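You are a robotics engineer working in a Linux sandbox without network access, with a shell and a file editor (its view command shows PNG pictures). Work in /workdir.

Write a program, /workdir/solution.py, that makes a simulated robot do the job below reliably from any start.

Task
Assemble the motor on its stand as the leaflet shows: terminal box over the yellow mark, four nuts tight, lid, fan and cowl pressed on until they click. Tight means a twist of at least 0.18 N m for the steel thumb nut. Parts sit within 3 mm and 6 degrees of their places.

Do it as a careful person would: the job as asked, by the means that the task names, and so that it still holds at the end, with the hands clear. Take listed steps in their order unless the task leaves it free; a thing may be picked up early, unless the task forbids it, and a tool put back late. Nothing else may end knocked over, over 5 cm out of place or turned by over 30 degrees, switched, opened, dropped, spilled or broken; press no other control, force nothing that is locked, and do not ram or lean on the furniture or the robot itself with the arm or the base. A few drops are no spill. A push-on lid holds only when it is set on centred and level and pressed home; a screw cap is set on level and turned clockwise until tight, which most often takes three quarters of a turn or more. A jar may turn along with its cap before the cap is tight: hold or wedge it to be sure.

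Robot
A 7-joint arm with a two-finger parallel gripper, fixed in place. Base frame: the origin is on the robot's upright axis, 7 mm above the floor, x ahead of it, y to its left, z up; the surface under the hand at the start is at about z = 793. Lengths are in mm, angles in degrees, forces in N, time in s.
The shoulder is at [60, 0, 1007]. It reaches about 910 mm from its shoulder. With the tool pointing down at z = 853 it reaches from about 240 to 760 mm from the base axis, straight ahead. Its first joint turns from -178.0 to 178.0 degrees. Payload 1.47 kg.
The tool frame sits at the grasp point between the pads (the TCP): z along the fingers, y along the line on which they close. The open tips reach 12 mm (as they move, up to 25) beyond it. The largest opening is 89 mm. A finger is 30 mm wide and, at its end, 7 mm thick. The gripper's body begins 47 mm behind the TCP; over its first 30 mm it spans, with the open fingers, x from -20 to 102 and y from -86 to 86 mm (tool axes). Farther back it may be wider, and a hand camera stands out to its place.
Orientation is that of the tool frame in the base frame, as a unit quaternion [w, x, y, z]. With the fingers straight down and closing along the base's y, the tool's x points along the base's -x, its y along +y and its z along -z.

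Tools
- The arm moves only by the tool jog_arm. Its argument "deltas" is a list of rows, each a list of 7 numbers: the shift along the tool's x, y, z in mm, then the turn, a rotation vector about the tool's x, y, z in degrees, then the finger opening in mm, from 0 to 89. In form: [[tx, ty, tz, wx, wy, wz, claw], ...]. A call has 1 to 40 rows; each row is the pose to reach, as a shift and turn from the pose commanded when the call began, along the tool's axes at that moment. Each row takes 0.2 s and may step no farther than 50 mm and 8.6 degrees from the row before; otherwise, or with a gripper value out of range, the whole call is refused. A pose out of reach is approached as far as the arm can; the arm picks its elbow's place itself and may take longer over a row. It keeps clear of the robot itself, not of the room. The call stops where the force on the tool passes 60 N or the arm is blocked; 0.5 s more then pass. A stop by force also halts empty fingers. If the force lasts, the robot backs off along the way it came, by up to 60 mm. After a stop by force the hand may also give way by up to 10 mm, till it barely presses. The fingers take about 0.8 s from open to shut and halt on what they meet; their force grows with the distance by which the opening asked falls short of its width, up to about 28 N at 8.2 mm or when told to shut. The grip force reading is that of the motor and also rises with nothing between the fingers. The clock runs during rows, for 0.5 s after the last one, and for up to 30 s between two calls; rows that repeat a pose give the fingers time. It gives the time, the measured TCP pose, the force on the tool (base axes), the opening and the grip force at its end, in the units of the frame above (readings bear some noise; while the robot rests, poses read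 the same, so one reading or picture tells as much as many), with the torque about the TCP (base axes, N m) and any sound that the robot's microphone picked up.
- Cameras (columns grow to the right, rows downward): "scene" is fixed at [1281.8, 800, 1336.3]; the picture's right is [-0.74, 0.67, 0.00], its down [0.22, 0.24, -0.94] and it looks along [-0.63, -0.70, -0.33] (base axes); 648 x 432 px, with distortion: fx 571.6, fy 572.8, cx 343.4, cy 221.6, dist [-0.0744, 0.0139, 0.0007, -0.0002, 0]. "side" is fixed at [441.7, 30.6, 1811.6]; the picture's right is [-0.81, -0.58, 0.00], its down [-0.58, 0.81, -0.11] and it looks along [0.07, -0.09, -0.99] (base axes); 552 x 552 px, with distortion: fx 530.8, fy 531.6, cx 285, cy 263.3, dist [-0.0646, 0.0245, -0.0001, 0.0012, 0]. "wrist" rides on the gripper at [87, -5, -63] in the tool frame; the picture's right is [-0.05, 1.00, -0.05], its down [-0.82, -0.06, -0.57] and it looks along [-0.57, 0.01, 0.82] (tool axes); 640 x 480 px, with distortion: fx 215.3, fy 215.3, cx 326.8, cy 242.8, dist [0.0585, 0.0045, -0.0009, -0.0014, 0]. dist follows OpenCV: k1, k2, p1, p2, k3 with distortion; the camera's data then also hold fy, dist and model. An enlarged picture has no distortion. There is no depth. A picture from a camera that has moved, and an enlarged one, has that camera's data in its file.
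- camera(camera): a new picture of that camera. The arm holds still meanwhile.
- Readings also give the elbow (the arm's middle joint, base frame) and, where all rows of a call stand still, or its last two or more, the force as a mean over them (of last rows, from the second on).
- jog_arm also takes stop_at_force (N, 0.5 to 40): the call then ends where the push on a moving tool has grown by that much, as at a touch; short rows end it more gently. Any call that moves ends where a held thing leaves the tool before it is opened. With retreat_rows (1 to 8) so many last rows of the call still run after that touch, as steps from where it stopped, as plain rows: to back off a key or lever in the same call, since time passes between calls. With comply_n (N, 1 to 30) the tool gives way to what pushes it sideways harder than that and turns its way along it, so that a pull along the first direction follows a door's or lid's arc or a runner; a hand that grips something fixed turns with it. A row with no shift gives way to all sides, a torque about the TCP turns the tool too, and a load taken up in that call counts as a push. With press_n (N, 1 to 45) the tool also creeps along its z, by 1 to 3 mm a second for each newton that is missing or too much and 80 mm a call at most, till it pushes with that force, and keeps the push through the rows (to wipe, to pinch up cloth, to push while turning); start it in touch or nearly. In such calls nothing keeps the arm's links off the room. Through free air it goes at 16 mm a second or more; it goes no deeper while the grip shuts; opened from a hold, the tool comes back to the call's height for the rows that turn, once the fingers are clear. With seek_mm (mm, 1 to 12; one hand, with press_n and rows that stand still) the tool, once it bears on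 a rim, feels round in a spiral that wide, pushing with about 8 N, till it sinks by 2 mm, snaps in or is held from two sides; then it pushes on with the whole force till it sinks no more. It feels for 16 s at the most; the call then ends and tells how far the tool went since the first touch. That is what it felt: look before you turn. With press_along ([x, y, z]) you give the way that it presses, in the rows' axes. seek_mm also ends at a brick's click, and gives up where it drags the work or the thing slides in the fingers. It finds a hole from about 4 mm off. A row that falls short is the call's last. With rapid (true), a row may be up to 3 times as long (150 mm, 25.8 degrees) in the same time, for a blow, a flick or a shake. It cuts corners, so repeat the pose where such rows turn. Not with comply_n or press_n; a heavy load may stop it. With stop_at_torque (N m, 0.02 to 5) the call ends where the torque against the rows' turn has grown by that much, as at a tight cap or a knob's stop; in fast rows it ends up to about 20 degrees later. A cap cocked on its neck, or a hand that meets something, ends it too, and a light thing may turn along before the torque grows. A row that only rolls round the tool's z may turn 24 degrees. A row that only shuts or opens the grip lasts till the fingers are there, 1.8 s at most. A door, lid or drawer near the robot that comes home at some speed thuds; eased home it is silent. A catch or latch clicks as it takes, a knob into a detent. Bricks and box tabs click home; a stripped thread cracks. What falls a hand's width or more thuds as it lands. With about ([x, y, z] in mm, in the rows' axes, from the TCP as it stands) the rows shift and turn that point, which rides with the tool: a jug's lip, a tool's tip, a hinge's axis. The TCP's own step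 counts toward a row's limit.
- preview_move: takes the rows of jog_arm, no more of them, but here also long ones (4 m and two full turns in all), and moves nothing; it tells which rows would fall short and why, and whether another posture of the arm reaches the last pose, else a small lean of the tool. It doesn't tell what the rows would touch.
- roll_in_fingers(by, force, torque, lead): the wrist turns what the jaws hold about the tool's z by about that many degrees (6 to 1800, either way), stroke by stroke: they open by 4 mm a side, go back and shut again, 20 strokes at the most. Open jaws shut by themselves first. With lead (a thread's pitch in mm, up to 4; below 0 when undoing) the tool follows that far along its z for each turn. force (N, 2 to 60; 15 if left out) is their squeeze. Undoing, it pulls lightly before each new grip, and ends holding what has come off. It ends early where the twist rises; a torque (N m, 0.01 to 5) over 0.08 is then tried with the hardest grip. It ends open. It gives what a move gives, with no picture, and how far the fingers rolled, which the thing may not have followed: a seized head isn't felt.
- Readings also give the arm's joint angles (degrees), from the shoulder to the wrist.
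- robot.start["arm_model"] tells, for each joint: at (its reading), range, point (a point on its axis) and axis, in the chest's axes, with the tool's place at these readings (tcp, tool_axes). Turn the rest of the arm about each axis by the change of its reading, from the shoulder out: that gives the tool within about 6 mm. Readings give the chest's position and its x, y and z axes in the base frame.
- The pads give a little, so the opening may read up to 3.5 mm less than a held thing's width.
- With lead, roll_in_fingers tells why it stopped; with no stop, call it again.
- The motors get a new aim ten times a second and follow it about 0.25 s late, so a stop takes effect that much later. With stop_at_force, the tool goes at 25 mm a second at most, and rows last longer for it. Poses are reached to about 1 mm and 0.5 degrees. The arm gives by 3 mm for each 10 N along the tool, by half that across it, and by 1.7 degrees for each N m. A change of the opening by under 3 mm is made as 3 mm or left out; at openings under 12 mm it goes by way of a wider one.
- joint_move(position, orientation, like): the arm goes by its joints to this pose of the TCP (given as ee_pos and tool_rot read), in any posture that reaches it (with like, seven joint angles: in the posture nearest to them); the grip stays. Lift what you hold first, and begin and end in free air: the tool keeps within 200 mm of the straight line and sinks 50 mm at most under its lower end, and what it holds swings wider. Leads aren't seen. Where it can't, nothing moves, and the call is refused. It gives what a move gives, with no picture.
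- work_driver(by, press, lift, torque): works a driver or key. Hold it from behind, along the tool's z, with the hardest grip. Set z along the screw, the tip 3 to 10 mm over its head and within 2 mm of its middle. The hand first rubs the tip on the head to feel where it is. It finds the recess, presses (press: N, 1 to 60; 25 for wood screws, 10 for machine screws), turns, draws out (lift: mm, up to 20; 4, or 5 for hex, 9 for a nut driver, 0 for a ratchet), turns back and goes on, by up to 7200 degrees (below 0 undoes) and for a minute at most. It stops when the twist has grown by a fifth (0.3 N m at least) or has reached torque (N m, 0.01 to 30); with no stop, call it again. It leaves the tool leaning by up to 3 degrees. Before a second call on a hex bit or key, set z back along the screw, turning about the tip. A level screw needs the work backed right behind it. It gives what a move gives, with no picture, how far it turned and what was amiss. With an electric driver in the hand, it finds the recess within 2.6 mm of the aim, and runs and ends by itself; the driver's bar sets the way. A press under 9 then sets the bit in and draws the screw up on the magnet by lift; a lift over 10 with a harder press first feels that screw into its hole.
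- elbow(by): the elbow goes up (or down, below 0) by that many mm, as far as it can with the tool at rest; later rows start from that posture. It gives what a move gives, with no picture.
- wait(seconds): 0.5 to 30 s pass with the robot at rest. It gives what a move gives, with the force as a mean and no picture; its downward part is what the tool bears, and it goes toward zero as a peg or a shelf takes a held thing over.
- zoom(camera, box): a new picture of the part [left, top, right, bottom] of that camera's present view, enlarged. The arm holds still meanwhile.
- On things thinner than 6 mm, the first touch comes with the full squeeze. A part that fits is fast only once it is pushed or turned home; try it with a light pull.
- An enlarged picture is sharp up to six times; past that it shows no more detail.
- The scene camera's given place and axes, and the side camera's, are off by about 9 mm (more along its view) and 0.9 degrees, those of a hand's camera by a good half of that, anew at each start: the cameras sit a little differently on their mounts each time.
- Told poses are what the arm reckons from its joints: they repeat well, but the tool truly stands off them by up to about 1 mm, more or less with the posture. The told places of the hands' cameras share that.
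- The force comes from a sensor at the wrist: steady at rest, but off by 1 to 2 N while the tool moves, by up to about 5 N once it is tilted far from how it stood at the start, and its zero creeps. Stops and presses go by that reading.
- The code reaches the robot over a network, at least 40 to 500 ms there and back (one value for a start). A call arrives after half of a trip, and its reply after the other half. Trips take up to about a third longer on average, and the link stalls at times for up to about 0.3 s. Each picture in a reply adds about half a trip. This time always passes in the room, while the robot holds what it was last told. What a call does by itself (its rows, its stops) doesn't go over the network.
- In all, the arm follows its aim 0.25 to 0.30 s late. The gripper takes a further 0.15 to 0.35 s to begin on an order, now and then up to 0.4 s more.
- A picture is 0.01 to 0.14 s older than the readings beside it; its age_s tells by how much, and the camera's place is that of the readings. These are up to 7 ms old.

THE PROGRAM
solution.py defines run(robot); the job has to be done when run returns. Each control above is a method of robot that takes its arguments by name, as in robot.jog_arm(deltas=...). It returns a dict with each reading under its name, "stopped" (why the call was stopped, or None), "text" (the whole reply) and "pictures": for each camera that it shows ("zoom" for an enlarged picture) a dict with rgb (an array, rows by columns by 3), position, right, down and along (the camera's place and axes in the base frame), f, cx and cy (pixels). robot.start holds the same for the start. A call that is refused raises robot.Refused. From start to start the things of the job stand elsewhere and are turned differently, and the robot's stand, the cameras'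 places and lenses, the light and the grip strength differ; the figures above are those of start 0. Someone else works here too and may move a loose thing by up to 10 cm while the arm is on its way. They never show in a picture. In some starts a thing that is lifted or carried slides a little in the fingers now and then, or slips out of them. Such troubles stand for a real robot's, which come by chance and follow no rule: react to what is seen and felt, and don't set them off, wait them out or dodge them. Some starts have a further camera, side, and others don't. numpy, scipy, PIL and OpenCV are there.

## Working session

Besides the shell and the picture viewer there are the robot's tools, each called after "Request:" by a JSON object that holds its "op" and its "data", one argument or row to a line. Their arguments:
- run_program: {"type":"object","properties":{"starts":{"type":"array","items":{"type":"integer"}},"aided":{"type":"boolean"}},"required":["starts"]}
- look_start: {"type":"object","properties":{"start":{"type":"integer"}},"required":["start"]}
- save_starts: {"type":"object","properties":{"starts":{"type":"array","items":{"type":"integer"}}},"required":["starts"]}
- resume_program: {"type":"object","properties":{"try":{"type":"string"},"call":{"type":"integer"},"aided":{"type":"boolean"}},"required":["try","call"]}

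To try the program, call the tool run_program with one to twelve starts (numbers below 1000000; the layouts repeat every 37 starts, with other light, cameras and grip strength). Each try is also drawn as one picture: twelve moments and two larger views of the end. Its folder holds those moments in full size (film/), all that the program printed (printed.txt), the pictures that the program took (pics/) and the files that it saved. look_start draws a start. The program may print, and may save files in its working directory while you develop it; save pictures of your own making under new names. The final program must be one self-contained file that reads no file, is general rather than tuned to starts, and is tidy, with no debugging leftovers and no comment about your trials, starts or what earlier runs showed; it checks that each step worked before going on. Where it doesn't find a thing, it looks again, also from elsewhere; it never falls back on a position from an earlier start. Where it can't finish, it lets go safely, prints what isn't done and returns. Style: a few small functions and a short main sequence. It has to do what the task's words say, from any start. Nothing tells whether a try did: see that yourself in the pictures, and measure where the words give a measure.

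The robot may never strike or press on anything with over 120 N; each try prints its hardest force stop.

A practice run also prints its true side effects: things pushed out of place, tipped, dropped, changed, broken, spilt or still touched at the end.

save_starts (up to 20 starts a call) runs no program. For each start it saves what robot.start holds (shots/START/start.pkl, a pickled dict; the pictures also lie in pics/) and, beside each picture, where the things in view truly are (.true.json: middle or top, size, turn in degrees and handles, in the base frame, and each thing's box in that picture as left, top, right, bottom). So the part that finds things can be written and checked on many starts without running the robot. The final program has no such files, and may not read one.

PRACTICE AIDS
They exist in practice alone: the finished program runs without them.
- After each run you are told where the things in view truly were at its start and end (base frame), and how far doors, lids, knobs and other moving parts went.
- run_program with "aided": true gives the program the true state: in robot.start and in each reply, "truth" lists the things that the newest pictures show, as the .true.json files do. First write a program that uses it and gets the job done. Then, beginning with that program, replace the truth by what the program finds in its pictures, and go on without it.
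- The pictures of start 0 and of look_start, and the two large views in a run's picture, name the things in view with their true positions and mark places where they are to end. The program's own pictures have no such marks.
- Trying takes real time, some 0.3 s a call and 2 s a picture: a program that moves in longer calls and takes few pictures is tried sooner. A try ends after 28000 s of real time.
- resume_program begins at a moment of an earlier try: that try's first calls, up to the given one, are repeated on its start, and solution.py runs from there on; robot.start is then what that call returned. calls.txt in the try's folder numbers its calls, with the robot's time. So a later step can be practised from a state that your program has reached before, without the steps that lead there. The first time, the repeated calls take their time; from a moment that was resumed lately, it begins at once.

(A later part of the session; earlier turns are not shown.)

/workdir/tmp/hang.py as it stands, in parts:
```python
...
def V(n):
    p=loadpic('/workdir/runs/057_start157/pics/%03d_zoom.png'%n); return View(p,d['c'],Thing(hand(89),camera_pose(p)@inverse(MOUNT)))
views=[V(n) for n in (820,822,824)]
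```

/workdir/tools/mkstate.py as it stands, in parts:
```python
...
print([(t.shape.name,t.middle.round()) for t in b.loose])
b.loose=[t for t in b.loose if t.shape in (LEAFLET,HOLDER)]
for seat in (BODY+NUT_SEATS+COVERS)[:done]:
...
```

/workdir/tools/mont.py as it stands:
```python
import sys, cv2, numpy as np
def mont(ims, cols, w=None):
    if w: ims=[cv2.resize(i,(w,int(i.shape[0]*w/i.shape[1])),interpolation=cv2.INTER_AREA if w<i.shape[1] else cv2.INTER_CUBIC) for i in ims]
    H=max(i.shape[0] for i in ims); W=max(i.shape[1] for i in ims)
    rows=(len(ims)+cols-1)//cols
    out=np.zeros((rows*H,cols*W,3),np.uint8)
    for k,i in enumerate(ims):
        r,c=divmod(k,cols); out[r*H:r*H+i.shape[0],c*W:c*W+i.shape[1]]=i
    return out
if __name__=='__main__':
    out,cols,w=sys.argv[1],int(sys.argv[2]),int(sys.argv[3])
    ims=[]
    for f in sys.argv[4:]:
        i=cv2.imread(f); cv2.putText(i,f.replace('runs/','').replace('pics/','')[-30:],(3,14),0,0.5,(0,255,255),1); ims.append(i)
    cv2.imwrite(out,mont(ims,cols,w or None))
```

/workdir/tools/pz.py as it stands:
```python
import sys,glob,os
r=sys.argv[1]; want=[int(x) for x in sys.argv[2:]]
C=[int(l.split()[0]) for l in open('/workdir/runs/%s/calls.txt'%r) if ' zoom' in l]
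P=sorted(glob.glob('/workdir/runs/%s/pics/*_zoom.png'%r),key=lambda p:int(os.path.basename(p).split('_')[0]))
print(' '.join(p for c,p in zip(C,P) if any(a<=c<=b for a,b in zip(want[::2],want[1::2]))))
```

Request:
{"op": "run_program", "data": {
  "starts": [159,160,161,162,163,164,165,166,167,168,169,170]
}}

```text
start 159: the program ran to its end; ended at 1654 s after 720 calls; force stops 0; side effects: none; picture: runs/059_start159/film.png
truly, at the start (base frame, mm): ball bearing middle [421.0, 346.0, 801.0], turned -27.0 degrees; ball bearing middle [500.0, 297.0, 801.0], turned 94.0 degrees; stator middle [687.0, 381.0, 836.0], turned 55.0 degrees; rotor middle [750.0, 161.0, 814.0], turned -135.0 degrees; end shield middle [522.0, 90.0, 806.0], turned -105.0 degrees; terminal board middle [523.0, -17.0, 807.0], turned -167.0 degrees; steel thumb nut middle [512.0, 487.0, 804.0], turned 111.0 degrees; steel thumb nut middle [625.0, 456.0, 804.0], turned 177.0 degrees; steel thumb nut middle [579.0, 427.0, 804.0], turned -120.0 degrees; steel thumb nut middle [410.0, 217.0, 804.0], turned -122.0 degrees; terminal box lid middle [569.0, 500.0, 809.0], turned -107.0 degrees; cooling fan middle [375.0, 86.0, 808.0], turned -86.0 degrees; fan cowl middle [669.0, -3.0, 816.0], turned -169.0 degrees; motor stand middle [600.0, 224.0, 868.0], turned -101.0 degrees
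truly, at the end (base frame, mm): ball bearing middle [600.0, 224.0, 917.0], turned -68.0 degrees; ball bearing middle [600.0, 224.0, 852.0], turned 63.0 degrees; stator middle [583.0, 227.0, 884.0], turned -101.0 degrees; rotor middle [600.0, 224.0, 887.0], turned 153.0 degrees; end shield middle [600.0, 224.0, 927.0], turned -101.0 degrees; terminal board middle [548.0, 234.0, 901.0], turned -101.0 degrees; steel thumb nut middle [556.0, 195.0, 938.0], turned -131.0 degrees; steel thumb nut middle [570.0, 267.0, 938.0], turned -46.0 degrees; steel thumb nut middle [643.0, 253.0, 938.0], turned 42.0 degrees; steel thumb nut middle [629.0, 181.0, 938.0], turned -13.0 degrees; terminal box lid middle [547.0, 234.0, 903.0], turned -101.0 degrees; cooling fan middle [600.0, 224.0, 952.0], turned -101.0 degrees; fan cowl middle [600.0, 224.0, 950.0], turned -176.0 degrees; motor stand middle [600.0, 224.0, 868.0], turned -101.0 degrees; leaflet middle [906.0, 176.0, 929.0], turned -97.0 degrees
Setback: a part slipped out of the fingers.

start 160: the program ran to its end; ended at 2077 s after 1026 calls; force stops 0; side effects: none; picture: runs/059_start160/film.png
truly, at the start (base frame, mm): ball bearing middle [87.0, 512.0, 798.0], turned -35.0 degrees; ball bearing middle [310.0, 622.0, 798.0], turned 146.0 degrees; stator middle [272.0, 557.0, 834.0], turned 30.0 degrees; rotor middle [449.0, 478.0, 812.0], turned 73.0 degrees; end shield middle [385.0, 228.0, 803.0], turned 111.0 degrees; terminal board middle [187.0, 395.0, 805.0], turned -98.0 degrees; steel thumb nut middle [405.0, 148.0, 802.0], turned 82.0 degrees; steel thumb nut middle [483.0, 246.0, 802.0], turned -25.0 degrees; steel thumb nut middle [195.0, 518.0, 802.0], turned -147.0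 degrees; steel thumb nut middle [52.0, 596.0, 802.0], turned 37.0 degrees; terminal box lid middle [319.0, 162.0, 807.0], turned -168.0 degrees; cooling fan middle [130.0, 407.0, 806.0], turned 2.0 degrees; fan cowl middle [246.0, 327.0, 814.0], turned 59.0 degrees
truly, at the end (base frame, mm): ball bearing middle [344.0, 427.0, 849.0], turned -79.0 degrees; ball bearing middle [343.0, 427.0, 914.0], turned 96.0 degrees; stator middle [330.0, 417.0, 882.0], turned -54.0 degrees; rotor middle [343.0, 427.0, 885.0], turned 64.0 degrees; end shield middle [344.0, 427.0, 924.0], turned 127.0 degrees; terminal board middle [301.0, 396.0, 899.0], turned 126.0 degrees; steel thumb nut middle [292.0, 434.0, 936.0], turned -88.0 degrees; steel thumb nut middle [336.0, 375.0, 936.0], turned 125.0 degrees; steel thumb nut middle [351.0, 478.0, 936.0], turned -25.0 degrees; steel thumb nut middle [395.0, 419.0, 936.0], turned 104.0 degrees; terminal box lid middle [301.0, 396.0, 902.0], turned -54.0 degrees; cooling fan middle [343.0, 427.0, 950.0], turned -37.0 degrees; fan cowl middle [344.0, 427.0, 948.0], turned -91.0 degrees; motor stand middle [343.0, 426.0, 866.0], turned -53.0 degrees; leaflet middle [629.0, 582.0, 927.0], turned -54.0 degrees; lid middle [465.0, 837.0, 1004.0], turned -56.0 degrees
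Setback: the end shield has been moved.

start 161: the program ran to its end; ended at 1679 s after 767 calls; force stops 0; side effects: none; picture: runs/059_start161/film.png
truly, at the start (base frame, mm): ball bearing middle [491.0, 637.0, 797.0], turned -99.0 degrees; ball bearing middle [364.0, 328.0, 797.0], turned -144.0 degrees; stator middle [563.0, 466.0, 833.0], turned -98.0 degrees; rotor middle [423.0, 494.0, 811.0], turned -40.0 degrees; end shield middle [408.0, 152.0, 802.0], turned -95.0 degrees; terminal board middle [414.0, 235.0, 803.0], turned -117.0 degrees; steel thumb nut middle [331.0, 274.0, 801.0], turned -14.0 degrees; steel thumb nut middle [305.0, 386.0, 801.0], turned 68.0 degrees; steel thumb nut middle [589.0, 247.0, 801.0], turned -79.0 degrees; steel thumb nut middle [337.0, 215.0, 801.0], turned -19.0 degrees; terminal box lid middle [404.0, 647.0, 806.0], turned -132.0 degrees; cooling fan middle [288.0, 140.0, 805.0], turned 73.0 degrees; fan cowl middle [552.0, 88.0, 812.0], turned -80.0 degrees; motor stand middle [499.0, 331.0, 865.0], turned -106.0 degrees
truly, at the end (base frame, mm): ball bearing middle [499.0, 331.0, 913.0], turned -139.0 degrees; ball bearing middle [499.0, 331.0, 848.0], turned -113.0 degrees; stator middle [484.0, 335.0, 881.0], turned -106.0 degrees; rotor middle [499.0, 331.0, 884.0], turned 89.0 degrees; end shield middle [500.0, 331.0, 923.0], turned -16.0 degrees; terminal board middle [449.0, 345.0, 897.0], turned -106.0 degrees; steel thumb nut middle [545.0, 356.0, 935.0], turned 102.0 degrees; steel thumb nut middle [525.0, 285.0, 935.0], turned 139.0 degrees; steel thumb nut middle [454.0, 305.0, 935.0], turned 80.0 degrees; steel thumb nut middle [474.0, 376.0, 935.0], turned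 133.0 degrees; terminal box lid middle [449.0, 345.0, 900.0], turned -106.0 degrees; cooling fan middle [499.0, 331.0, 948.0], turned 89.0 degrees; fan cowl middle [500.0, 331.0, 947.0], turned -21.0 degrees; motor stand middle [499.0, 331.0, 865.0], turned -106.0 degrees; leaflet middle [785.0, 229.0, 925.0], turned -89.0 degrees
Setback: the stator has been moved.

start 162: the program ran to its end; ended at 1955 s after 942 calls; force stops 0; side effects: none; picture: runs/059_start162/film.png
truly, at the start (base frame, mm): ball bearing middle [550.0, 559.0, 807.0], turned 178.0 degrees; ball bearing middle [409.0, 546.0, 807.0], turned -180.0 degrees; stator middle [513.0, 467.0, 842.0], turned -6.0 degrees; rotor middle [676.0, 220.0, 821.0], turned -149.0 degrees; end shield middle [406.0, 123.0, 812.0], turned 6.0 degrees; terminal board middle [372.0, 343.0, 813.0], turned 24.0 degrees; steel thumb nut middle [329.0, 302.0, 810.0], turned 12.0 degrees; steel thumb nut middle [355.0, 250.0, 810.0], turned 138.0 degrees; steel thumb nut middle [396.0, 463.0, 810.0], turned 162.0 degrees; steel thumb nut middle [360.0, 554.0, 810.0], turned -12.0 degrees; terminal box lid middle [333.0, 447.0, 815.0], turned 3.0 degrees; cooling fan middle [642.0, 320.0, 814.0], turned -78.0 degrees; fan cowl middle [529.0, 70.0, 822.0], turned -98.0 degrees; motor stand middle [506.0, 273.0, 874.0], turned -98.0 degrees; leaflet middle [804.0, 249.0, 935.0], turned -90.0 degrees
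truly, at the end (base frame, mm): ball bearing middle [506.0, 273.0, 858.0], turned 73.0 degrees; ball bearing middle [505.0, 273.0, 923.0], turned -159.0 degrees; stator middle [490.0, 276.0, 890.0], turned -99.0 degrees; rotor middle [506.0, 274.0, 893.0], turned 170.0 degrees; end shield middle [506.0, 273.0, 933.0], turned -9.0 degrees; terminal board middle [454.0, 282.0, 907.0], turned -99.0 degrees; steel thumb nut middle [537.0, 231.0, 944.0], turned 114.0 degrees; steel thumb nut middle [475.0, 315.0, 944.0], turned -96.0 degrees; steel thumb nut middle [464.0, 242.0, 944.0], turned -82.0 degrees; steel thumb nut middle [548.0, 304.0, 944.0], turned 95.0 degrees; terminal box lid middle [454.0, 282.0, 910.0], turned -99.0 degrees; cooling fan middle [506.0, 274.0, 958.0], turned -99.0 degrees; fan cowl middle [506.0, 273.0, 956.0], turned -111.0 degrees; motor stand middle [506.0, 273.0, 874.0], turned -99.0 degrees; leaflet middle [809.0, 251.0, 935.0], turned -89.0 degrees
Setback: the rotor has slipped.
Setback: a part slipped out of the fingers.
Setback: the ball bearing has been moved.

start 163: the program ran to its end; ended at 1963 s after 831 calls; force stops 0; side effects: none; picture: runs/059_start163/film.png
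truly, at the start (base frame, mm): ball bearing middle [518.0, 458.0, 811.0], turned 54.0 degrees; ball bearing middle [197.0, 375.0, 811.0], turned 11.0 degrees; stator middle [303.0, 543.0, 847.0], turned 101.0 degrees; rotor middle [346.0, 430.0, 826.0], turned 11.0 degrees; end shield middle [507.0, 226.0, 816.0], turned 42.0 degrees; terminal board middle [481.0, 74.0, 818.0], turned -142.0 degrees; steel thumb nut middle [219.0, 311.0, 815.0], turned -179.0 degrees; steel thumb nut middle [257.0, 263.0, 815.0], turned -68.0 degrees; steel thumb nut middle [72.0, 364.0, 815.0], turned 138.0 degrees; steel thumb nut middle [438.0, 26.0, 815.0], turned 148.0 degrees; terminal box lid middle [679.0, 260.0, 820.0], turned -3.0 degrees; cooling fan middle [275.0, 194.0, 819.0], turned 28.0 degrees; fan cowl middle [574.0, 140.0, 827.0], turned 29.0 degrees
truly, at the end (base frame, mm): ball bearing middle [430.0, 357.0, 927.0], turned 134.0 degrees; ball bearing middle [430.0, 357.0, 862.0], turned -18.0 degrees; stator middle [417.0, 346.0, 895.0], turned -51.0 degrees; rotor middle [430.0, 357.0, 898.0], turned -121.0 degrees; end shield middle [430.0, 356.0, 937.0], turned 39.0 degrees; terminal board middle [389.0, 324.0, 912.0], turned -51.0 degrees; steel thumb nut middle [378.0, 361.0, 949.0], turned -36.0 degrees; steel thumb nut middle [482.0, 351.0, 949.0], turned 19.0 degrees; steel thumb nut middle [435.0, 408.0, 949.0], turned -129.0 degrees; steel thumb nut middle [425.0, 304.0, 949.0], turned -98.0 degrees; terminal box lid middle [389.0, 323.0, 914.0], turned -51.0 degrees; cooling fan middle [430.0, 357.0, 963.0], turned 9.0 degrees; fan cowl middle [430.0, 356.0, 961.0], turned 46.0 degrees; motor stand middle [430.0, 356.0, 879.0], turned -50.0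 degrees; leaflet middle [649.0, 555.0, 940.0], turned -34.0 degrees
Setback: the fingers missed the ball bearing.
Setback: a part slipped out of the fingers.

start 164: the program ran to its end; ended at 1978 s after 809 calls; force stops 0; side effects: none; picture: runs/059_start164/film.png
truly, at the start (base frame, mm): ball bearing middle [327.0, 422.0, 796.0], turned 97.0 degrees; ball bearing middle [536.0, 424.0, 796.0], turned -84.0 degrees; stator middle [447.0, 511.0, 832.0], turned 84.0 degrees; rotor middle [606.0, 375.0, 810.0], turned 104.0 degrees; end shield middle [406.0, 113.0, 801.0], turned -71.0 degrees; terminal board middle [500.0, 146.0, 802.0], turned 131.0 degrees; steel thumb nut middle [337.0, 200.0, 800.0], turned 105.0 degrees; steel thumb nut middle [257.0, 218.0, 800.0], turned -28.0 degrees; steel thumb nut middle [454.0, 383.0, 800.0], turned -178.0 degrees; steel thumb nut middle [352.0, 349.0, 800.0], turned 23.0 degrees; terminal box lid middle [324.0, 258.0, 805.0], turned 132.0 degrees; cooling fan middle [282.0, 69.0, 804.0], turned -23.0 degrees; fan cowl middle [552.0, 33.0, 811.0], turned 175.0 degrees; motor stand middle [457.0, 269.0, 864.0], turned -96.0 degrees
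truly, at the end (base frame, mm): ball bearing middle [457.0, 269.0, 912.0], turned 85.0 degrees; ball bearing middle [457.0, 270.0, 847.0], turned -122.0 degrees; stator middle [440.0, 272.0, 880.0], turned -96.0 degrees; rotor middle [457.0, 270.0, 883.0], turned -2.0 degrees; end shield middle [457.0, 270.0, 922.0], turned -6.0 degrees; terminal board middle [404.0, 275.0, 896.0], turned 84.0 degrees; steel thumb nut middle [497.0, 302.0, 934.0], turned -60.0 degrees; steel thumb nut middle [416.0, 237.0, 934.0], turned 94.0 degrees; steel thumb nut middle [489.0, 229.0, 934.0], turned -89.0 degrees; steel thumb nut middle [424.0, 310.0, 934.0], turned 123.0 degrees; terminal box lid middle [404.0, 275.0, 899.0], turned -96.0 degrees; cooling fan middle [457.0, 270.0, 947.0], turned -7.0 degrees; fan cowl middle [457.0, 270.0, 946.0], turned 172.0 degrees; motor stand middle [457.0, 269.0, 864.0], turned -96.0 degrees; leaflet middle [762.0, 266.0, 924.0], turned -92.0 degrees
Setback: something is in the way of the terminal board.

start 165: the program ran to its end; ended at 1651 s after 741 calls; force stops 0; side effects: none; picture: runs/059_start165/film.png
truly, at the start (base frame, mm): ball bearing middle [351.0, 498.0, 796.0], turned 39.0 degrees; ball bearing middle [636.0, 323.0, 796.0], turned 24.0 degrees; stator middle [624.0, 525.0, 831.0], turned -141.0 degrees; rotor middle [476.0, 275.0, 809.0], turned 74.0 degrees; end shield middle [486.0, 129.0, 801.0], turned -156.0 degrees; terminal board middle [493.0, 487.0, 802.0], turned 98.0 degrees; steel thumb nut middle [339.0, 543.0, 799.0], turned 61.0 degrees; steel thumb nut middle [299.0, 232.0, 799.0], turned 85.0 degrees; steel thumb nut middle [342.0, 262.0, 799.0], turned -169.0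 degrees; steel thumb nut middle [324.0, 417.0, 799.0], turned -106.0 degrees; terminal box lid middle [436.0, 612.0, 804.0], turned -37.0 degrees; cooling fan middle [648.0, 157.0, 803.0], turned -58.0 degrees; fan cowl middle [341.0, 180.0, 811.0], turned 104.0 degrees; motor stand middle [461.0, 368.0, 863.0], turned -88.0 degrees
truly, at the end (base frame, mm): ball bearing middle [461.0, 367.0, 912.0], turned -22.0 degrees; ball bearing middle [461.0, 367.0, 847.0], turned 2.0 degrees; stator middle [444.0, 367.0, 879.0], turned -88.0 degrees; rotor middle [461.0, 367.0, 882.0], turned 21.0 degrees; end shield middle [461.0, 367.0, 922.0], turned -178.0 degrees; terminal board middle [407.0, 366.0, 896.0], turned 92.0 degrees; steel thumb nut middle [496.0, 405.0, 933.0], turned -172.0 degrees; steel thumb nut middle [425.0, 330.0, 933.0], turned 163.0 degrees; steel thumb nut middle [423.0, 403.0, 933.0], turned 25.0 degrees; steel thumb nut middle [498.0, 332.0, 933.0], turned 7.0 degrees; terminal box lid middle [408.0, 365.0, 898.0], turned -88.0 degrees; cooling fan middle [461.0, 367.0, 947.0], turned -12.0 degrees; fan cowl middle [461.0, 367.0, 945.0], turned 67.0 degrees; motor stand middle [460.0, 367.0, 863.0], turned -88.0 degrees; leaflet middle [839.0, 378.0, 924.0], turned -84.0 degrees

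start 166: the program ran to its end; ended at 1672 s after 697 calls; force stops 0; side effects: none; picture: runs/059_start166/film.png
truly, at the start (base frame, mm): ball bearing middle [51.0, 642.0, 796.0], turned -162.0 degrees; ball bearing middle [137.0, 351.0, 796.0], turned 57.0 degrees; stator middle [217.0, 564.0, 832.0], turned -166.0 degrees; rotor middle [298.0, 290.0, 810.0], turned 173.0 degrees; end shield middle [426.0, 343.0, 801.0], turned 85.0 degrees; terminal board middle [177.0, 443.0, 802.0], turned 58.0 degrees; steel thumb nut middle [190.0, 693.0, 800.0], turned 163.0 degrees; steel thumb nut middle [245.0, 348.0, 800.0], turned -53.0 degrees; steel thumb nut middle [375.0, 641.0, 800.0], turned -15.0 degrees; steel thumb nut middle [418.0, 531.0, 800.0], turned 113.0 degrees; terminal box lid middle [65.0, 460.0, 805.0], turned 9.0 degrees; cooling fan middle [375.0, 171.0, 804.0], turned 9.0 degrees; fan cowl middle [561.0, 407.0, 811.0], turned -81.0 degrees; motor stand middle [324.0, 466.0, 864.0], turned -42.0 degrees
truly, at the end (base frame, mm): ball bearing middle [324.0, 465.0, 912.0], turned 137.0 degrees; ball bearing middle [324.0, 466.0, 847.0], turned 33.0 degrees; stator middle [313.0, 453.0, 880.0], turned -42.0 degrees; rotor middle [324.0, 465.0, 883.0], turned -163.0 degrees; end shield middle [325.0, 465.0, 922.0], turned 48.0 degrees; terminal board middle [289.0, 426.0, 896.0], turned -42.0 degrees; steel thumb nut middle [272.0, 463.0, 934.0], turned -58.0 degrees; steel thumb nut middle [322.0, 517.0, 934.0], turned 122.0 degrees; steel thumb nut middle [327.0, 414.0, 934.0], turned 71.0 degrees; steel thumb nut middle [376.0, 468.0, 934.0], turned -160.0 degrees; terminal box lid middle [289.0, 426.0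, 899.0], turned -42.0 degrees; cooling fan middle [324.0, 465.0, 947.0], turned 49.0 degrees; fan cowl middle [325.0, 465.0, 945.0], turned -62.0 degrees; motor stand middle [324.0, 465.0, 864.0], turned -42.0 degrees; leaflet middle [563.0, 641.0, 924.0], turned -43.0 degrees
Setback: a part slipped out of the fingers.

start 167: the program ran to its end; ended at 1531 s after 668 calls; force stops 0; side effects: none; picture: runs/059_start167/film.png
truly, at the start (base frame, mm): ball bearing middle [588.0, 288.0, 811.0], turned 74.0 degrees; ball bearing middle [594.0, 500.0, 811.0], turned 159.0 degrees; stator middle [509.0, 532.0, 846.0], turned -9.0 degrees; rotor middle [774.0, 18.0, 825.0], turned 167.0 degrees; end shield middle [500.0, -4.0, 816.0], turned -163.0 degrees; terminal board middle [450.0, 214.0, 817.0], turned 35.0 degrees; steel thumb nut middle [575.0, 373.0, 814.0], turned -28.0 degrees; steel thumb nut middle [416.0, 110.0, 814.0], turned 11.0 degrees; steel thumb nut middle [692.0, 143.0, 814.0], turned -156.0 degrees; steel thumb nut middle [442.0, 381.0, 814.0], turned 160.0 degrees; terminal box lid middle [457.0, 300.0, 819.0], turned 27.0 degrees; cooling fan middle [370.0, -8.0, 818.0], turned 160.0 degrees; fan cowl middle [642.0, -83.0, 826.0], turned 175.0 degrees
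truly, at the end (base frame, mm): ball bearing middle [569.0, 163.0, 927.0], turned 82.0 degrees; ball bearing middle [570.0, 163.0, 862.0], turned 38.0 degrees; stator middle [553.0, 166.0, 894.0], turned -97.0 degrees; rotor middle [570.0, 163.0, 897.0], turned 170.0 degrees; end shield middle [544.0, 91.0, 828.0], turned -163.0 degrees; terminal board middle [518.0, 170.0, 911.0], turned -97.0 degrees; steel thumb nut middle [575.0, 373.0, 814.0], turned -28.0 degrees; steel thumb nut middle [416.0, 110.0, 814.0], turned 11.0 degrees; steel thumb nut middle [692.0, 143.0, 814.0], turned -156.0 degrees; steel thumb nut middle [442.0, 381.0, 814.0], turned 160.0 degrees; terminal box lid middle [517.0, 170.0, 913.0], turned -97.0 degrees; cooling fan middle [370.0, -8.0, 818.0], turned 160.0 degrees; fan cowl middle [642.0, -83.0, 826.0], turned 175.0 degrees; motor stand middle [570.0, 163.0, 878.0], turned -97.0 degrees
Setback: a part slipped out of the fingers.
Setback: no end shield is to be seen.
Setback: no end shield is to be seen.
Setback: no end shield is to be seen.
Setback: no end shield is to be seen.
Setback: no end shield is to be seen.
Setback: no end shield is to be seen.
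Setback: no end shield is to be seen.
Setback: no end shield is to be seen.
Setback: no end shield is to be seen.
Stopped because no end shield is to be seen. Not done: end shield, thumb nut, thumb nut, thumb nut, thumb nut, tightening the nuts, cooling fan, fan cowl

start 168: the program ran to its end; ended at 1677 s after 787 calls; force stops 0; side effects: none; picture: runs/059_start168/film.png
truly, at the start (base frame, mm): ball bearing middle [233.0, 360.0, 803.0], turned 63.0 degrees; ball bearing middle [567.0, 390.0, 803.0], turned 78.0 degrees; stator middle [502.0, 683.0, 838.0], turned -147.0 degrees; rotor middle [348.0, 579.0, 817.0], turned 101.0 degrees; end shield middle [424.0, 276.0, 808.0], turned 144.0 degrees; terminal board middle [216.0, 649.0, 809.0], turned -45.0 degrees; steel thumb nut middle [393.0, 630.0, 806.0], turned 68.0 degrees; steel thumb nut middle [255.0, 501.0, 806.0], turned 117.0 degrees; steel thumb nut middle [316.0, 688.0, 806.0], turned 67.0 degrees; steel thumb nut middle [284.0, 313.0, 806.0], turned -97.0 degrees; terminal box lid middle [299.0, 379.0, 811.0], turned -18.0 degrees; cooling fan middle [312.0, 195.0, 810.0], turned -101.0 degrees; fan cowl middle [564.0, 215.0, 818.0], turned 45.0 degrees; motor stand middle [468.0, 482.0, 870.0], turned -28.0 degrees
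truly, at the end (base frame, mm): ball bearing middle [469.0, 482.0, 854.0], turned 62.0 degrees; ball bearing middle [468.0, 481.0, 919.0], turned 40.0 degrees; stator middle [461.0, 467.0, 886.0], turned -28.0 degrees; rotor middle [468.0, 482.0, 889.0], turned 147.0 degrees; end shield middle [468.0, 482.0, 929.0], turned 151.0 degrees; terminal board middle [444.0, 435.0, 903.0], turned -28.0 degrees; steel thumb nut middle [419.0, 467.0, 940.0], turned -140.0 degrees; steel thumb nut middle [453.0, 532.0, 940.0], turned -132.0 degrees; steel thumb nut middle [518.0, 497.0, 940.0], turned 67.0 degrees; steel thumb nut middle [483.0, 432.0, 940.0], turned 23.0 degrees; terminal box lid middle [444.0, 435.0, 905.0], turned -28.0 degrees; cooling fan middle [468.0, 482.0, 954.0], turned -73.0 degrees; fan cowl middle [468.0, 482.0, 952.0], turned 88.0 degrees; motor stand middle [468.0, 482.0, 870.0], turned -28.0 degrees; leaflet middle [731.0, 453.0, 931.0], turned -84.0 degrees
Setback: the thumb nut has been moved.

start 169: the program ran to its end; ended at 1596 s after 704 calls; force stops 0; side effects: none; picture: runs/059_start169/film.png
truly, at the start (base frame, mm): ball bearing middle [300.0, 535.0, 797.0], turned 103.0 degrees; ball bearing middle [389.0, 383.0, 797.0], turned 155.0 degrees; stator middle [490.0, 595.0, 833.0], turned 21.0 degrees; rotor middle [674.0, 268.0, 812.0], turned -156.0 degrees; end shield middle [427.0, 248.0, 802.0], turned -13.0 degrees; terminal board middle [438.0, 501.0, 804.0], turned 2.0 degrees; steel thumb nut middle [471.0, 164.0, 801.0], turned 162.0 degrees; steel thumb nut middle [317.0, 451.0, 801.0], turned -41.0 degrees; steel thumb nut middle [373.0, 550.0, 801.0], turned -169.0 degrees; steel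 thumb nut middle [333.0, 217.0, 801.0], turned 178.0 degrees; terminal box lid middle [393.0, 151.0, 806.0], turned -99.0 degrees; cooling fan middle [339.0, 293.0, 805.0], turned -164.0 degrees; fan cowl middle [587.0, 183.0, 813.0], turned -110.0 degrees
truly, at the end (base frame, mm): ball bearing middle [533.0, 379.0, 913.0], turned 70.0 degrees; ball bearing middle [533.0, 379.0, 848.0], turned 157.0 degrees; stator middle [520.0, 389.0, 881.0], turned -131.0 degrees; rotor middle [533.0, 379.0, 884.0], turned -173.0 degrees; end shield middle [533.0, 379.0, 923.0], turned -39.0 degrees; terminal board middle [493.0, 413.0, 898.0], turned -130.0 degrees; steel thumb nut middle [538.0, 327.0, 935.0], turned -64.0 degrees; steel thumb nut middle [527.0, 431.0, 935.0], turned 125.0 degrees; steel thumb nut middle [584.0, 384.0, 935.0], turned -30.0 degrees; steel thumb nut middle [481.0, 373.0, 935.0], turned -33.0 degrees; terminal box lid middle [492.0, 413.0, 901.0], turned -130.0 degrees; cooling fan middle [533.0, 379.0, 949.0], turned -159.0 degrees; fan cowl middle [533.0, 379.0, 947.0], turned -112.0 degrees; motor stand middle [533.0, 379.0, 865.0], turned -129.0 degrees; leaflet middle [814.0, 458.0, 926.0], turned -87.0 degrees

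start 170: the program ran to its end; ended at 1942 s after 793 calls; force stops 0; side effects: none; picture: runs/059_start170/film.png
truly, at the start (base frame, mm): ball bearing middle [428.0, 551.0, 810.0], turned -23.0 degrees; ball bearing middle [589.0, 557.0, 810.0], turned 14.0 degrees; stator middle [490.0, 688.0, 846.0], turned -3.0 degrees; rotor middle [673.0, 317.0, 825.0], turned 43.0 degrees; end shield middle [462.0, 241.0, 815.0], turned 17.0 degrees; terminal board middle [666.0, 508.0, 817.0], turned 168.0 degrees; steel thumb nut middle [551.0, 172.0, 814.0], turned -41.0 degrees; steel thumb nut middle [377.0, 420.0, 814.0], turned 155.0 degrees; steel thumb nut middle [323.0, 450.0, 814.0], turned 154.0 degrees; steel thumb nut middle [317.0, 566.0, 814.0], turned -45.0 degrees; terminal box lid middle [371.0, 238.0, 819.0], turned 0.0 degrees; cooling fan middle [355.0, 644.0, 818.0], turned 84.0 degrees; fan cowl middle [709.0, 207.0, 826.0], turned 108.0 degrees
truly, at the end (base frame, mm): ball bearing middle [518.0, 434.0, 861.0], turned -5.0 degrees; ball bearing middle [517.0, 434.0, 926.0], turned 5.0 degrees; stator middle [501.0, 439.0, 894.0], turned -105.0 degrees; rotor middle [518.0, 434.0, 897.0], turned -164.0 degrees; end shield middle [518.0, 434.0, 936.0], turned 75.0 degrees; terminal board middle [467.0, 448.0, 911.0], turned 75.0 degrees; steel thumb nut middle [543.0, 389.0, 948.0], turned 95.0 degrees; steel thumb nut middle [492.0, 479.0, 948.0], turned -90.0 degrees; steel thumb nut middle [472.0, 408.0, 948.0], turned -84.0 degrees; steel thumb nut middle [563.0, 460.0, 948.0], turned -24.0 degrees; terminal box lid middle [466.0, 448.0, 913.0], turned -105.0 degrees; cooling fan middle [518.0, 434.0,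 962.0], turned 45.0 degrees; fan cowl middle [518.0, 434.0, 960.0], turned 127.0 degrees; motor stand middle [517.0, 434.0, 878.0], turned -105.0 degrees; leaflet middle [865.0, 408.0, 939.0], turned -92.0 degrees
```

```bash
cd /workdir; awk '{print $1,$2,$4}' runs/059_start167/calls.txt | sed -n 225,300p | tr '\n' ';'; ls runs/059_start167/pics/*.png | sed 's/.*pics.//;s/_zoom.png//' | sort -n | tr '\n' ' ' | cut -c1-900
```

```text
225 578.8 jog_arm;226 584.4 jog_arm;227 586.4 jog_arm;228 586.7 zoom;229 590.1 jog_arm;230 594.0 jog_arm;231 594.3 zoom;232 594.9 zoom;233 596.4 jog_arm;234 605.2 jog_arm;235 607.1 jog_arm;236 608.9 jog_arm;237 609.2 zoom;238 613.0 jog_arm;239 613.3 zoom;240 616.3 jog_arm;241 616.7 zoom;242 619.7 jog_arm;243 620.0 zoom;244 623.3 jog_arm;245 623.6 zoom;246 631.3 jog_arm;247 631.6 zoom;248 633.1 jog_arm;249 639.0 jog_arm;250 641.0 jog_arm;251 641.3 zoom;252 644.9 jog_arm;253 648.6 jog_arm;254 648.9 zoom;255 649.5 zoom;256 651.0 jog_arm;257 658.6 jog_arm;258 660.5 jog_arm;259 662.3 jog_arm;260 662.6 zoom;261 666.1 jog_arm;262 666.5 zoom;263 668.0 jog_arm;264 674.3 jog_arm;265 675.9 jog_arm;266 677.2 jog_arm;267 679.0 jog_arm;268 680.8 jog_arm;269 681.1 zoom;270 684.9 jog_arm;271 685.2 zoom;272 688.2 jog_arm;273 688.5 zoom;274 691.5 jog_arm;275 691.8 zoom;276 694.8 jog_arm;277 695.1 zoom;278 702.4 jog_arm;279 705.1 joint_move;280 708.9 jog_arm;281 709.2 zoom;282 710.8 jog_arm;283 716.4 jog_arm;284 718.5 jog_arm;285 718.8 zoom;286 722.4 jog_arm;287 725.4 jog_arm;288 727.8 jog_arm;289 729.6 jog_arm;290 732.1 jog_arm;291 732.4 zoom;292 735.9 jog_arm;293 736.2 zoom;294 739.2 jog_arm;295 739.5 zoom;296 742.5 jog_arm;297 742.9 zoom;298 749.2 jog_arm;299 749.5 zoom;300 752.5 jog_arm;000_scene.png 000_side.png 000_wrist.png 001_wrist.png 005 007 010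 012 015 017 021 024 026 029 031 034 036 039 041 044 046 049 051 054 059 068 070 073 076 081 085 086 092 094 096 099 101 103 106 110 119 121 123 126 130 134 135 140 145 147 149 152 154 156 158 163 167 171 172 177 180 182 184 186 189 193 196 197 216 218 226 228 231 233 235 237 242 245 246 251 254 256 258 260 264 268 269 274 276 278 280 283 285 289 292 293 299 301 308 310 312 314 317 321 325 332 334 336 338 340 342 344 347 349 352 356 358 360 362 364 366 368 370 375 377 379 381 386 388 390 394 396 398 400 402 404 406 408 410 412 414 416 419 421 423 427 429 431 434 436 438 442 444 446 448 450 452 454 456 458 460 462 464 469 471 473 476 478 480 485 487 489 494 496 498 500 502 504 506 508 510 512 514 516 522 524 526 529 531 533 535 537 539 541 543 545 547 549 552 554 556 558 563 565 567 570 572 574 576 578 580 582 585 587 589 5
```

View /workdir/runs/059_start167/film.png

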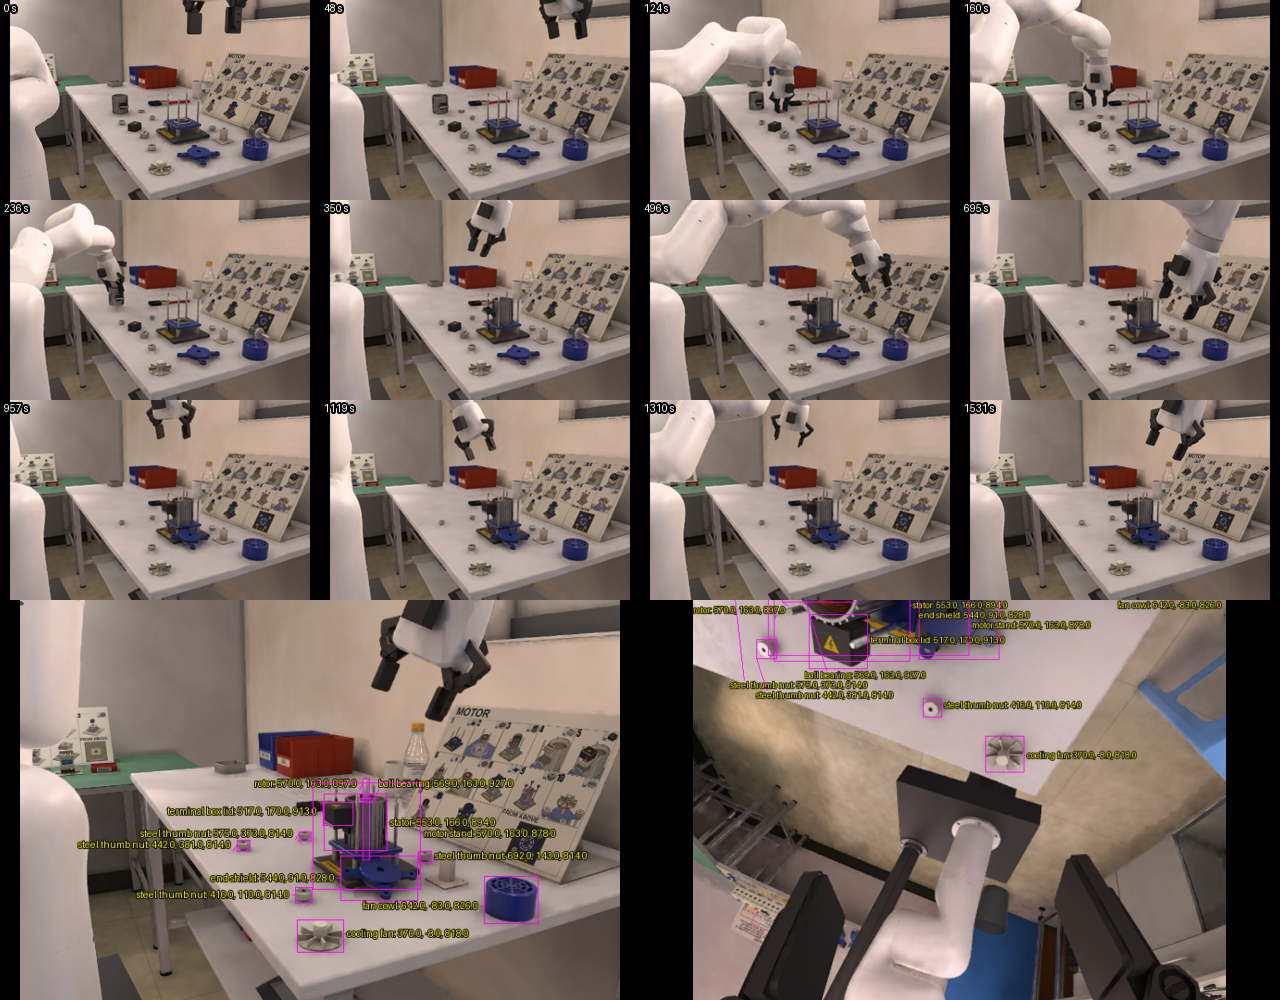

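```bash
cd /workdir && awk '{print $1,$2,$4}' runs/059_start167/calls.txt | sed -n 300,420p | sed 's/jog_arm/j/;s/zoom/Z/' | tr '\n' ';'; echo; python3 tools/pz.py 059_start167 300 420 | sed 's/[^ ]*pics.//g;s/_zoom.png//g'; sed -i 's/^b.loose=\[t for t in b.loose if t.shape in (LEAFLET,HOLDER)\]/b.loose=[t for t in b.loose if t.shape not in [s.shape for s in (BODY+NUT_SEATS+COVERS)[:done+1]]]/' tools/mkstate.py; python3 tools/mkstate.py 059_start167 6; python3 tools/mont.py tmp/m.png 8 240 $(python3 tools/pz.py 059_start167 306 420)
```

```text
300 752.5 j;301 752.8 Z;302 755.8 j;303 756.1 Z;304 761.8 j;305 764.5 j;306 764.8 Z;307 767.6 j;308 767.9 Z;309 770.9 j;310 771.2 Z;311 772.8 j;312 774.8 joint_move;313 777.6 j;314 778.0 Z;315 780.8 j;316 781.1 Z;317 784.1 j;318 784.4 Z;319 787.7 j;320 788.0 Z;321 790.6 j;322 790.9 Z;323 793.8 j;324 794.1 Z;325 802.9 j;326 803.2 Z;327 806.6 j;328 806.9 Z;329 809.0 j;330 810.7 joint_move;331 812.9 j;332 813.2 Z;333 820.8 j;334 821.1 Z;335 823.7 j;336 824.1 Z;337 827.1 j;338 827.4 Z;339 831.8 j;340 833.6 j;341 836.0 joint_move;342 839.0 j;343 839.4 Z;344 842.4 j;345 842.7 Z;346 845.7 j;347 846.0 Z;348 851.7 j;349 855.8 j;350 856.1 Z;351 859.1 j;352 859.4 Z;353 863.0 j;354 863.3 Z;355 866.1 j;356 866.4 Z;357 869.1 j;358 869.4 Z;359 872.4 j;360 872.8 Z;361 875.8 j;362 876.1 Z;363 878.8 j;364 879.1 Z;365 882.1 j;366 882.4 Z;367 893.5 j;368 893.8 Z;369 897.3 j;370 897.6 Z;371 899.8 j;372 900.1 Z;373 908.2 j;374 908.6 Z;375 911.2 j;376 911.5 Z;377 914.5 j;378 914.8 Z;379 919.9 j;380 922.4 joint_move;381 926.0 j;382 926.3 Z;383 928.9 j;384 929.2 Z;385 932.3 j;386 932.6 Z;387 937.9 j;388 941.2 j;389 941.5 Z;390 944.5 j;391 944.8 Z;392 947.8 j;393 948.1 Z;394 954.7 j;395 957.0 j;396 957.3 Z;397 960.1 j;398 960.4 Z;399 964.3 j;400 964.6 Z;401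 967.2 j;402 967.5 Z;403 970.3 j;404 970.6 Z;405 974.5 j;406 974.8 Z;407 978.1 j;408 978.4 Z;409 980.8 j;410 981.1 Z;411 983.7 j;412 984.0 Z;413 995.1 j;414 995.4 Z;415 998.8 j;416 999.1 Z;417 1001.3 j;418 1001.6 Z;419 1008.0 j;420 1010.3 joint_move;
342 344 347 349 352 356 358 360 362 364 366 368 370 375 377 379 381 386 388 390 394 396 398 400 402 404 406 408 410 412 414 416 419 421 423 427 429 431 434 436 438 442 444 446 448 450 452 454 456 458 460 462 464
[569.18 163.22 806.4 ] -97.04615963971874 1.0904476490426571 [-0.28 -2.6   7.96  0.51  0.08  0.54]
[('leaflet', array([798., 144., 806.])), ('stator', array([511., 548., 846.])), ('end shield', array([499.,  -3., 816.])), ('fan cowl', array([642., -82., 825.])), ('ball bearing', array([593., 499., 811.])), ('ball bearing', array([587., 288., 811.])), ('terminal box lid', array([456., 300., 819.])), ('terminal board', array([450., 214., 817.])), ('cooling fan', array([370.,  -7., 818.])), ('rotor holder', array([647.,  46., 828.])), ('rotor', array([773.,  19., 825.])), ('thumb nut', array([690., 143., 814.])), ('thumb nut', array([575., 373., 814.])), ('thumb nut', array([442., 380., 814.])), ('thumb nut', array([416., 110., 814.]))]
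```

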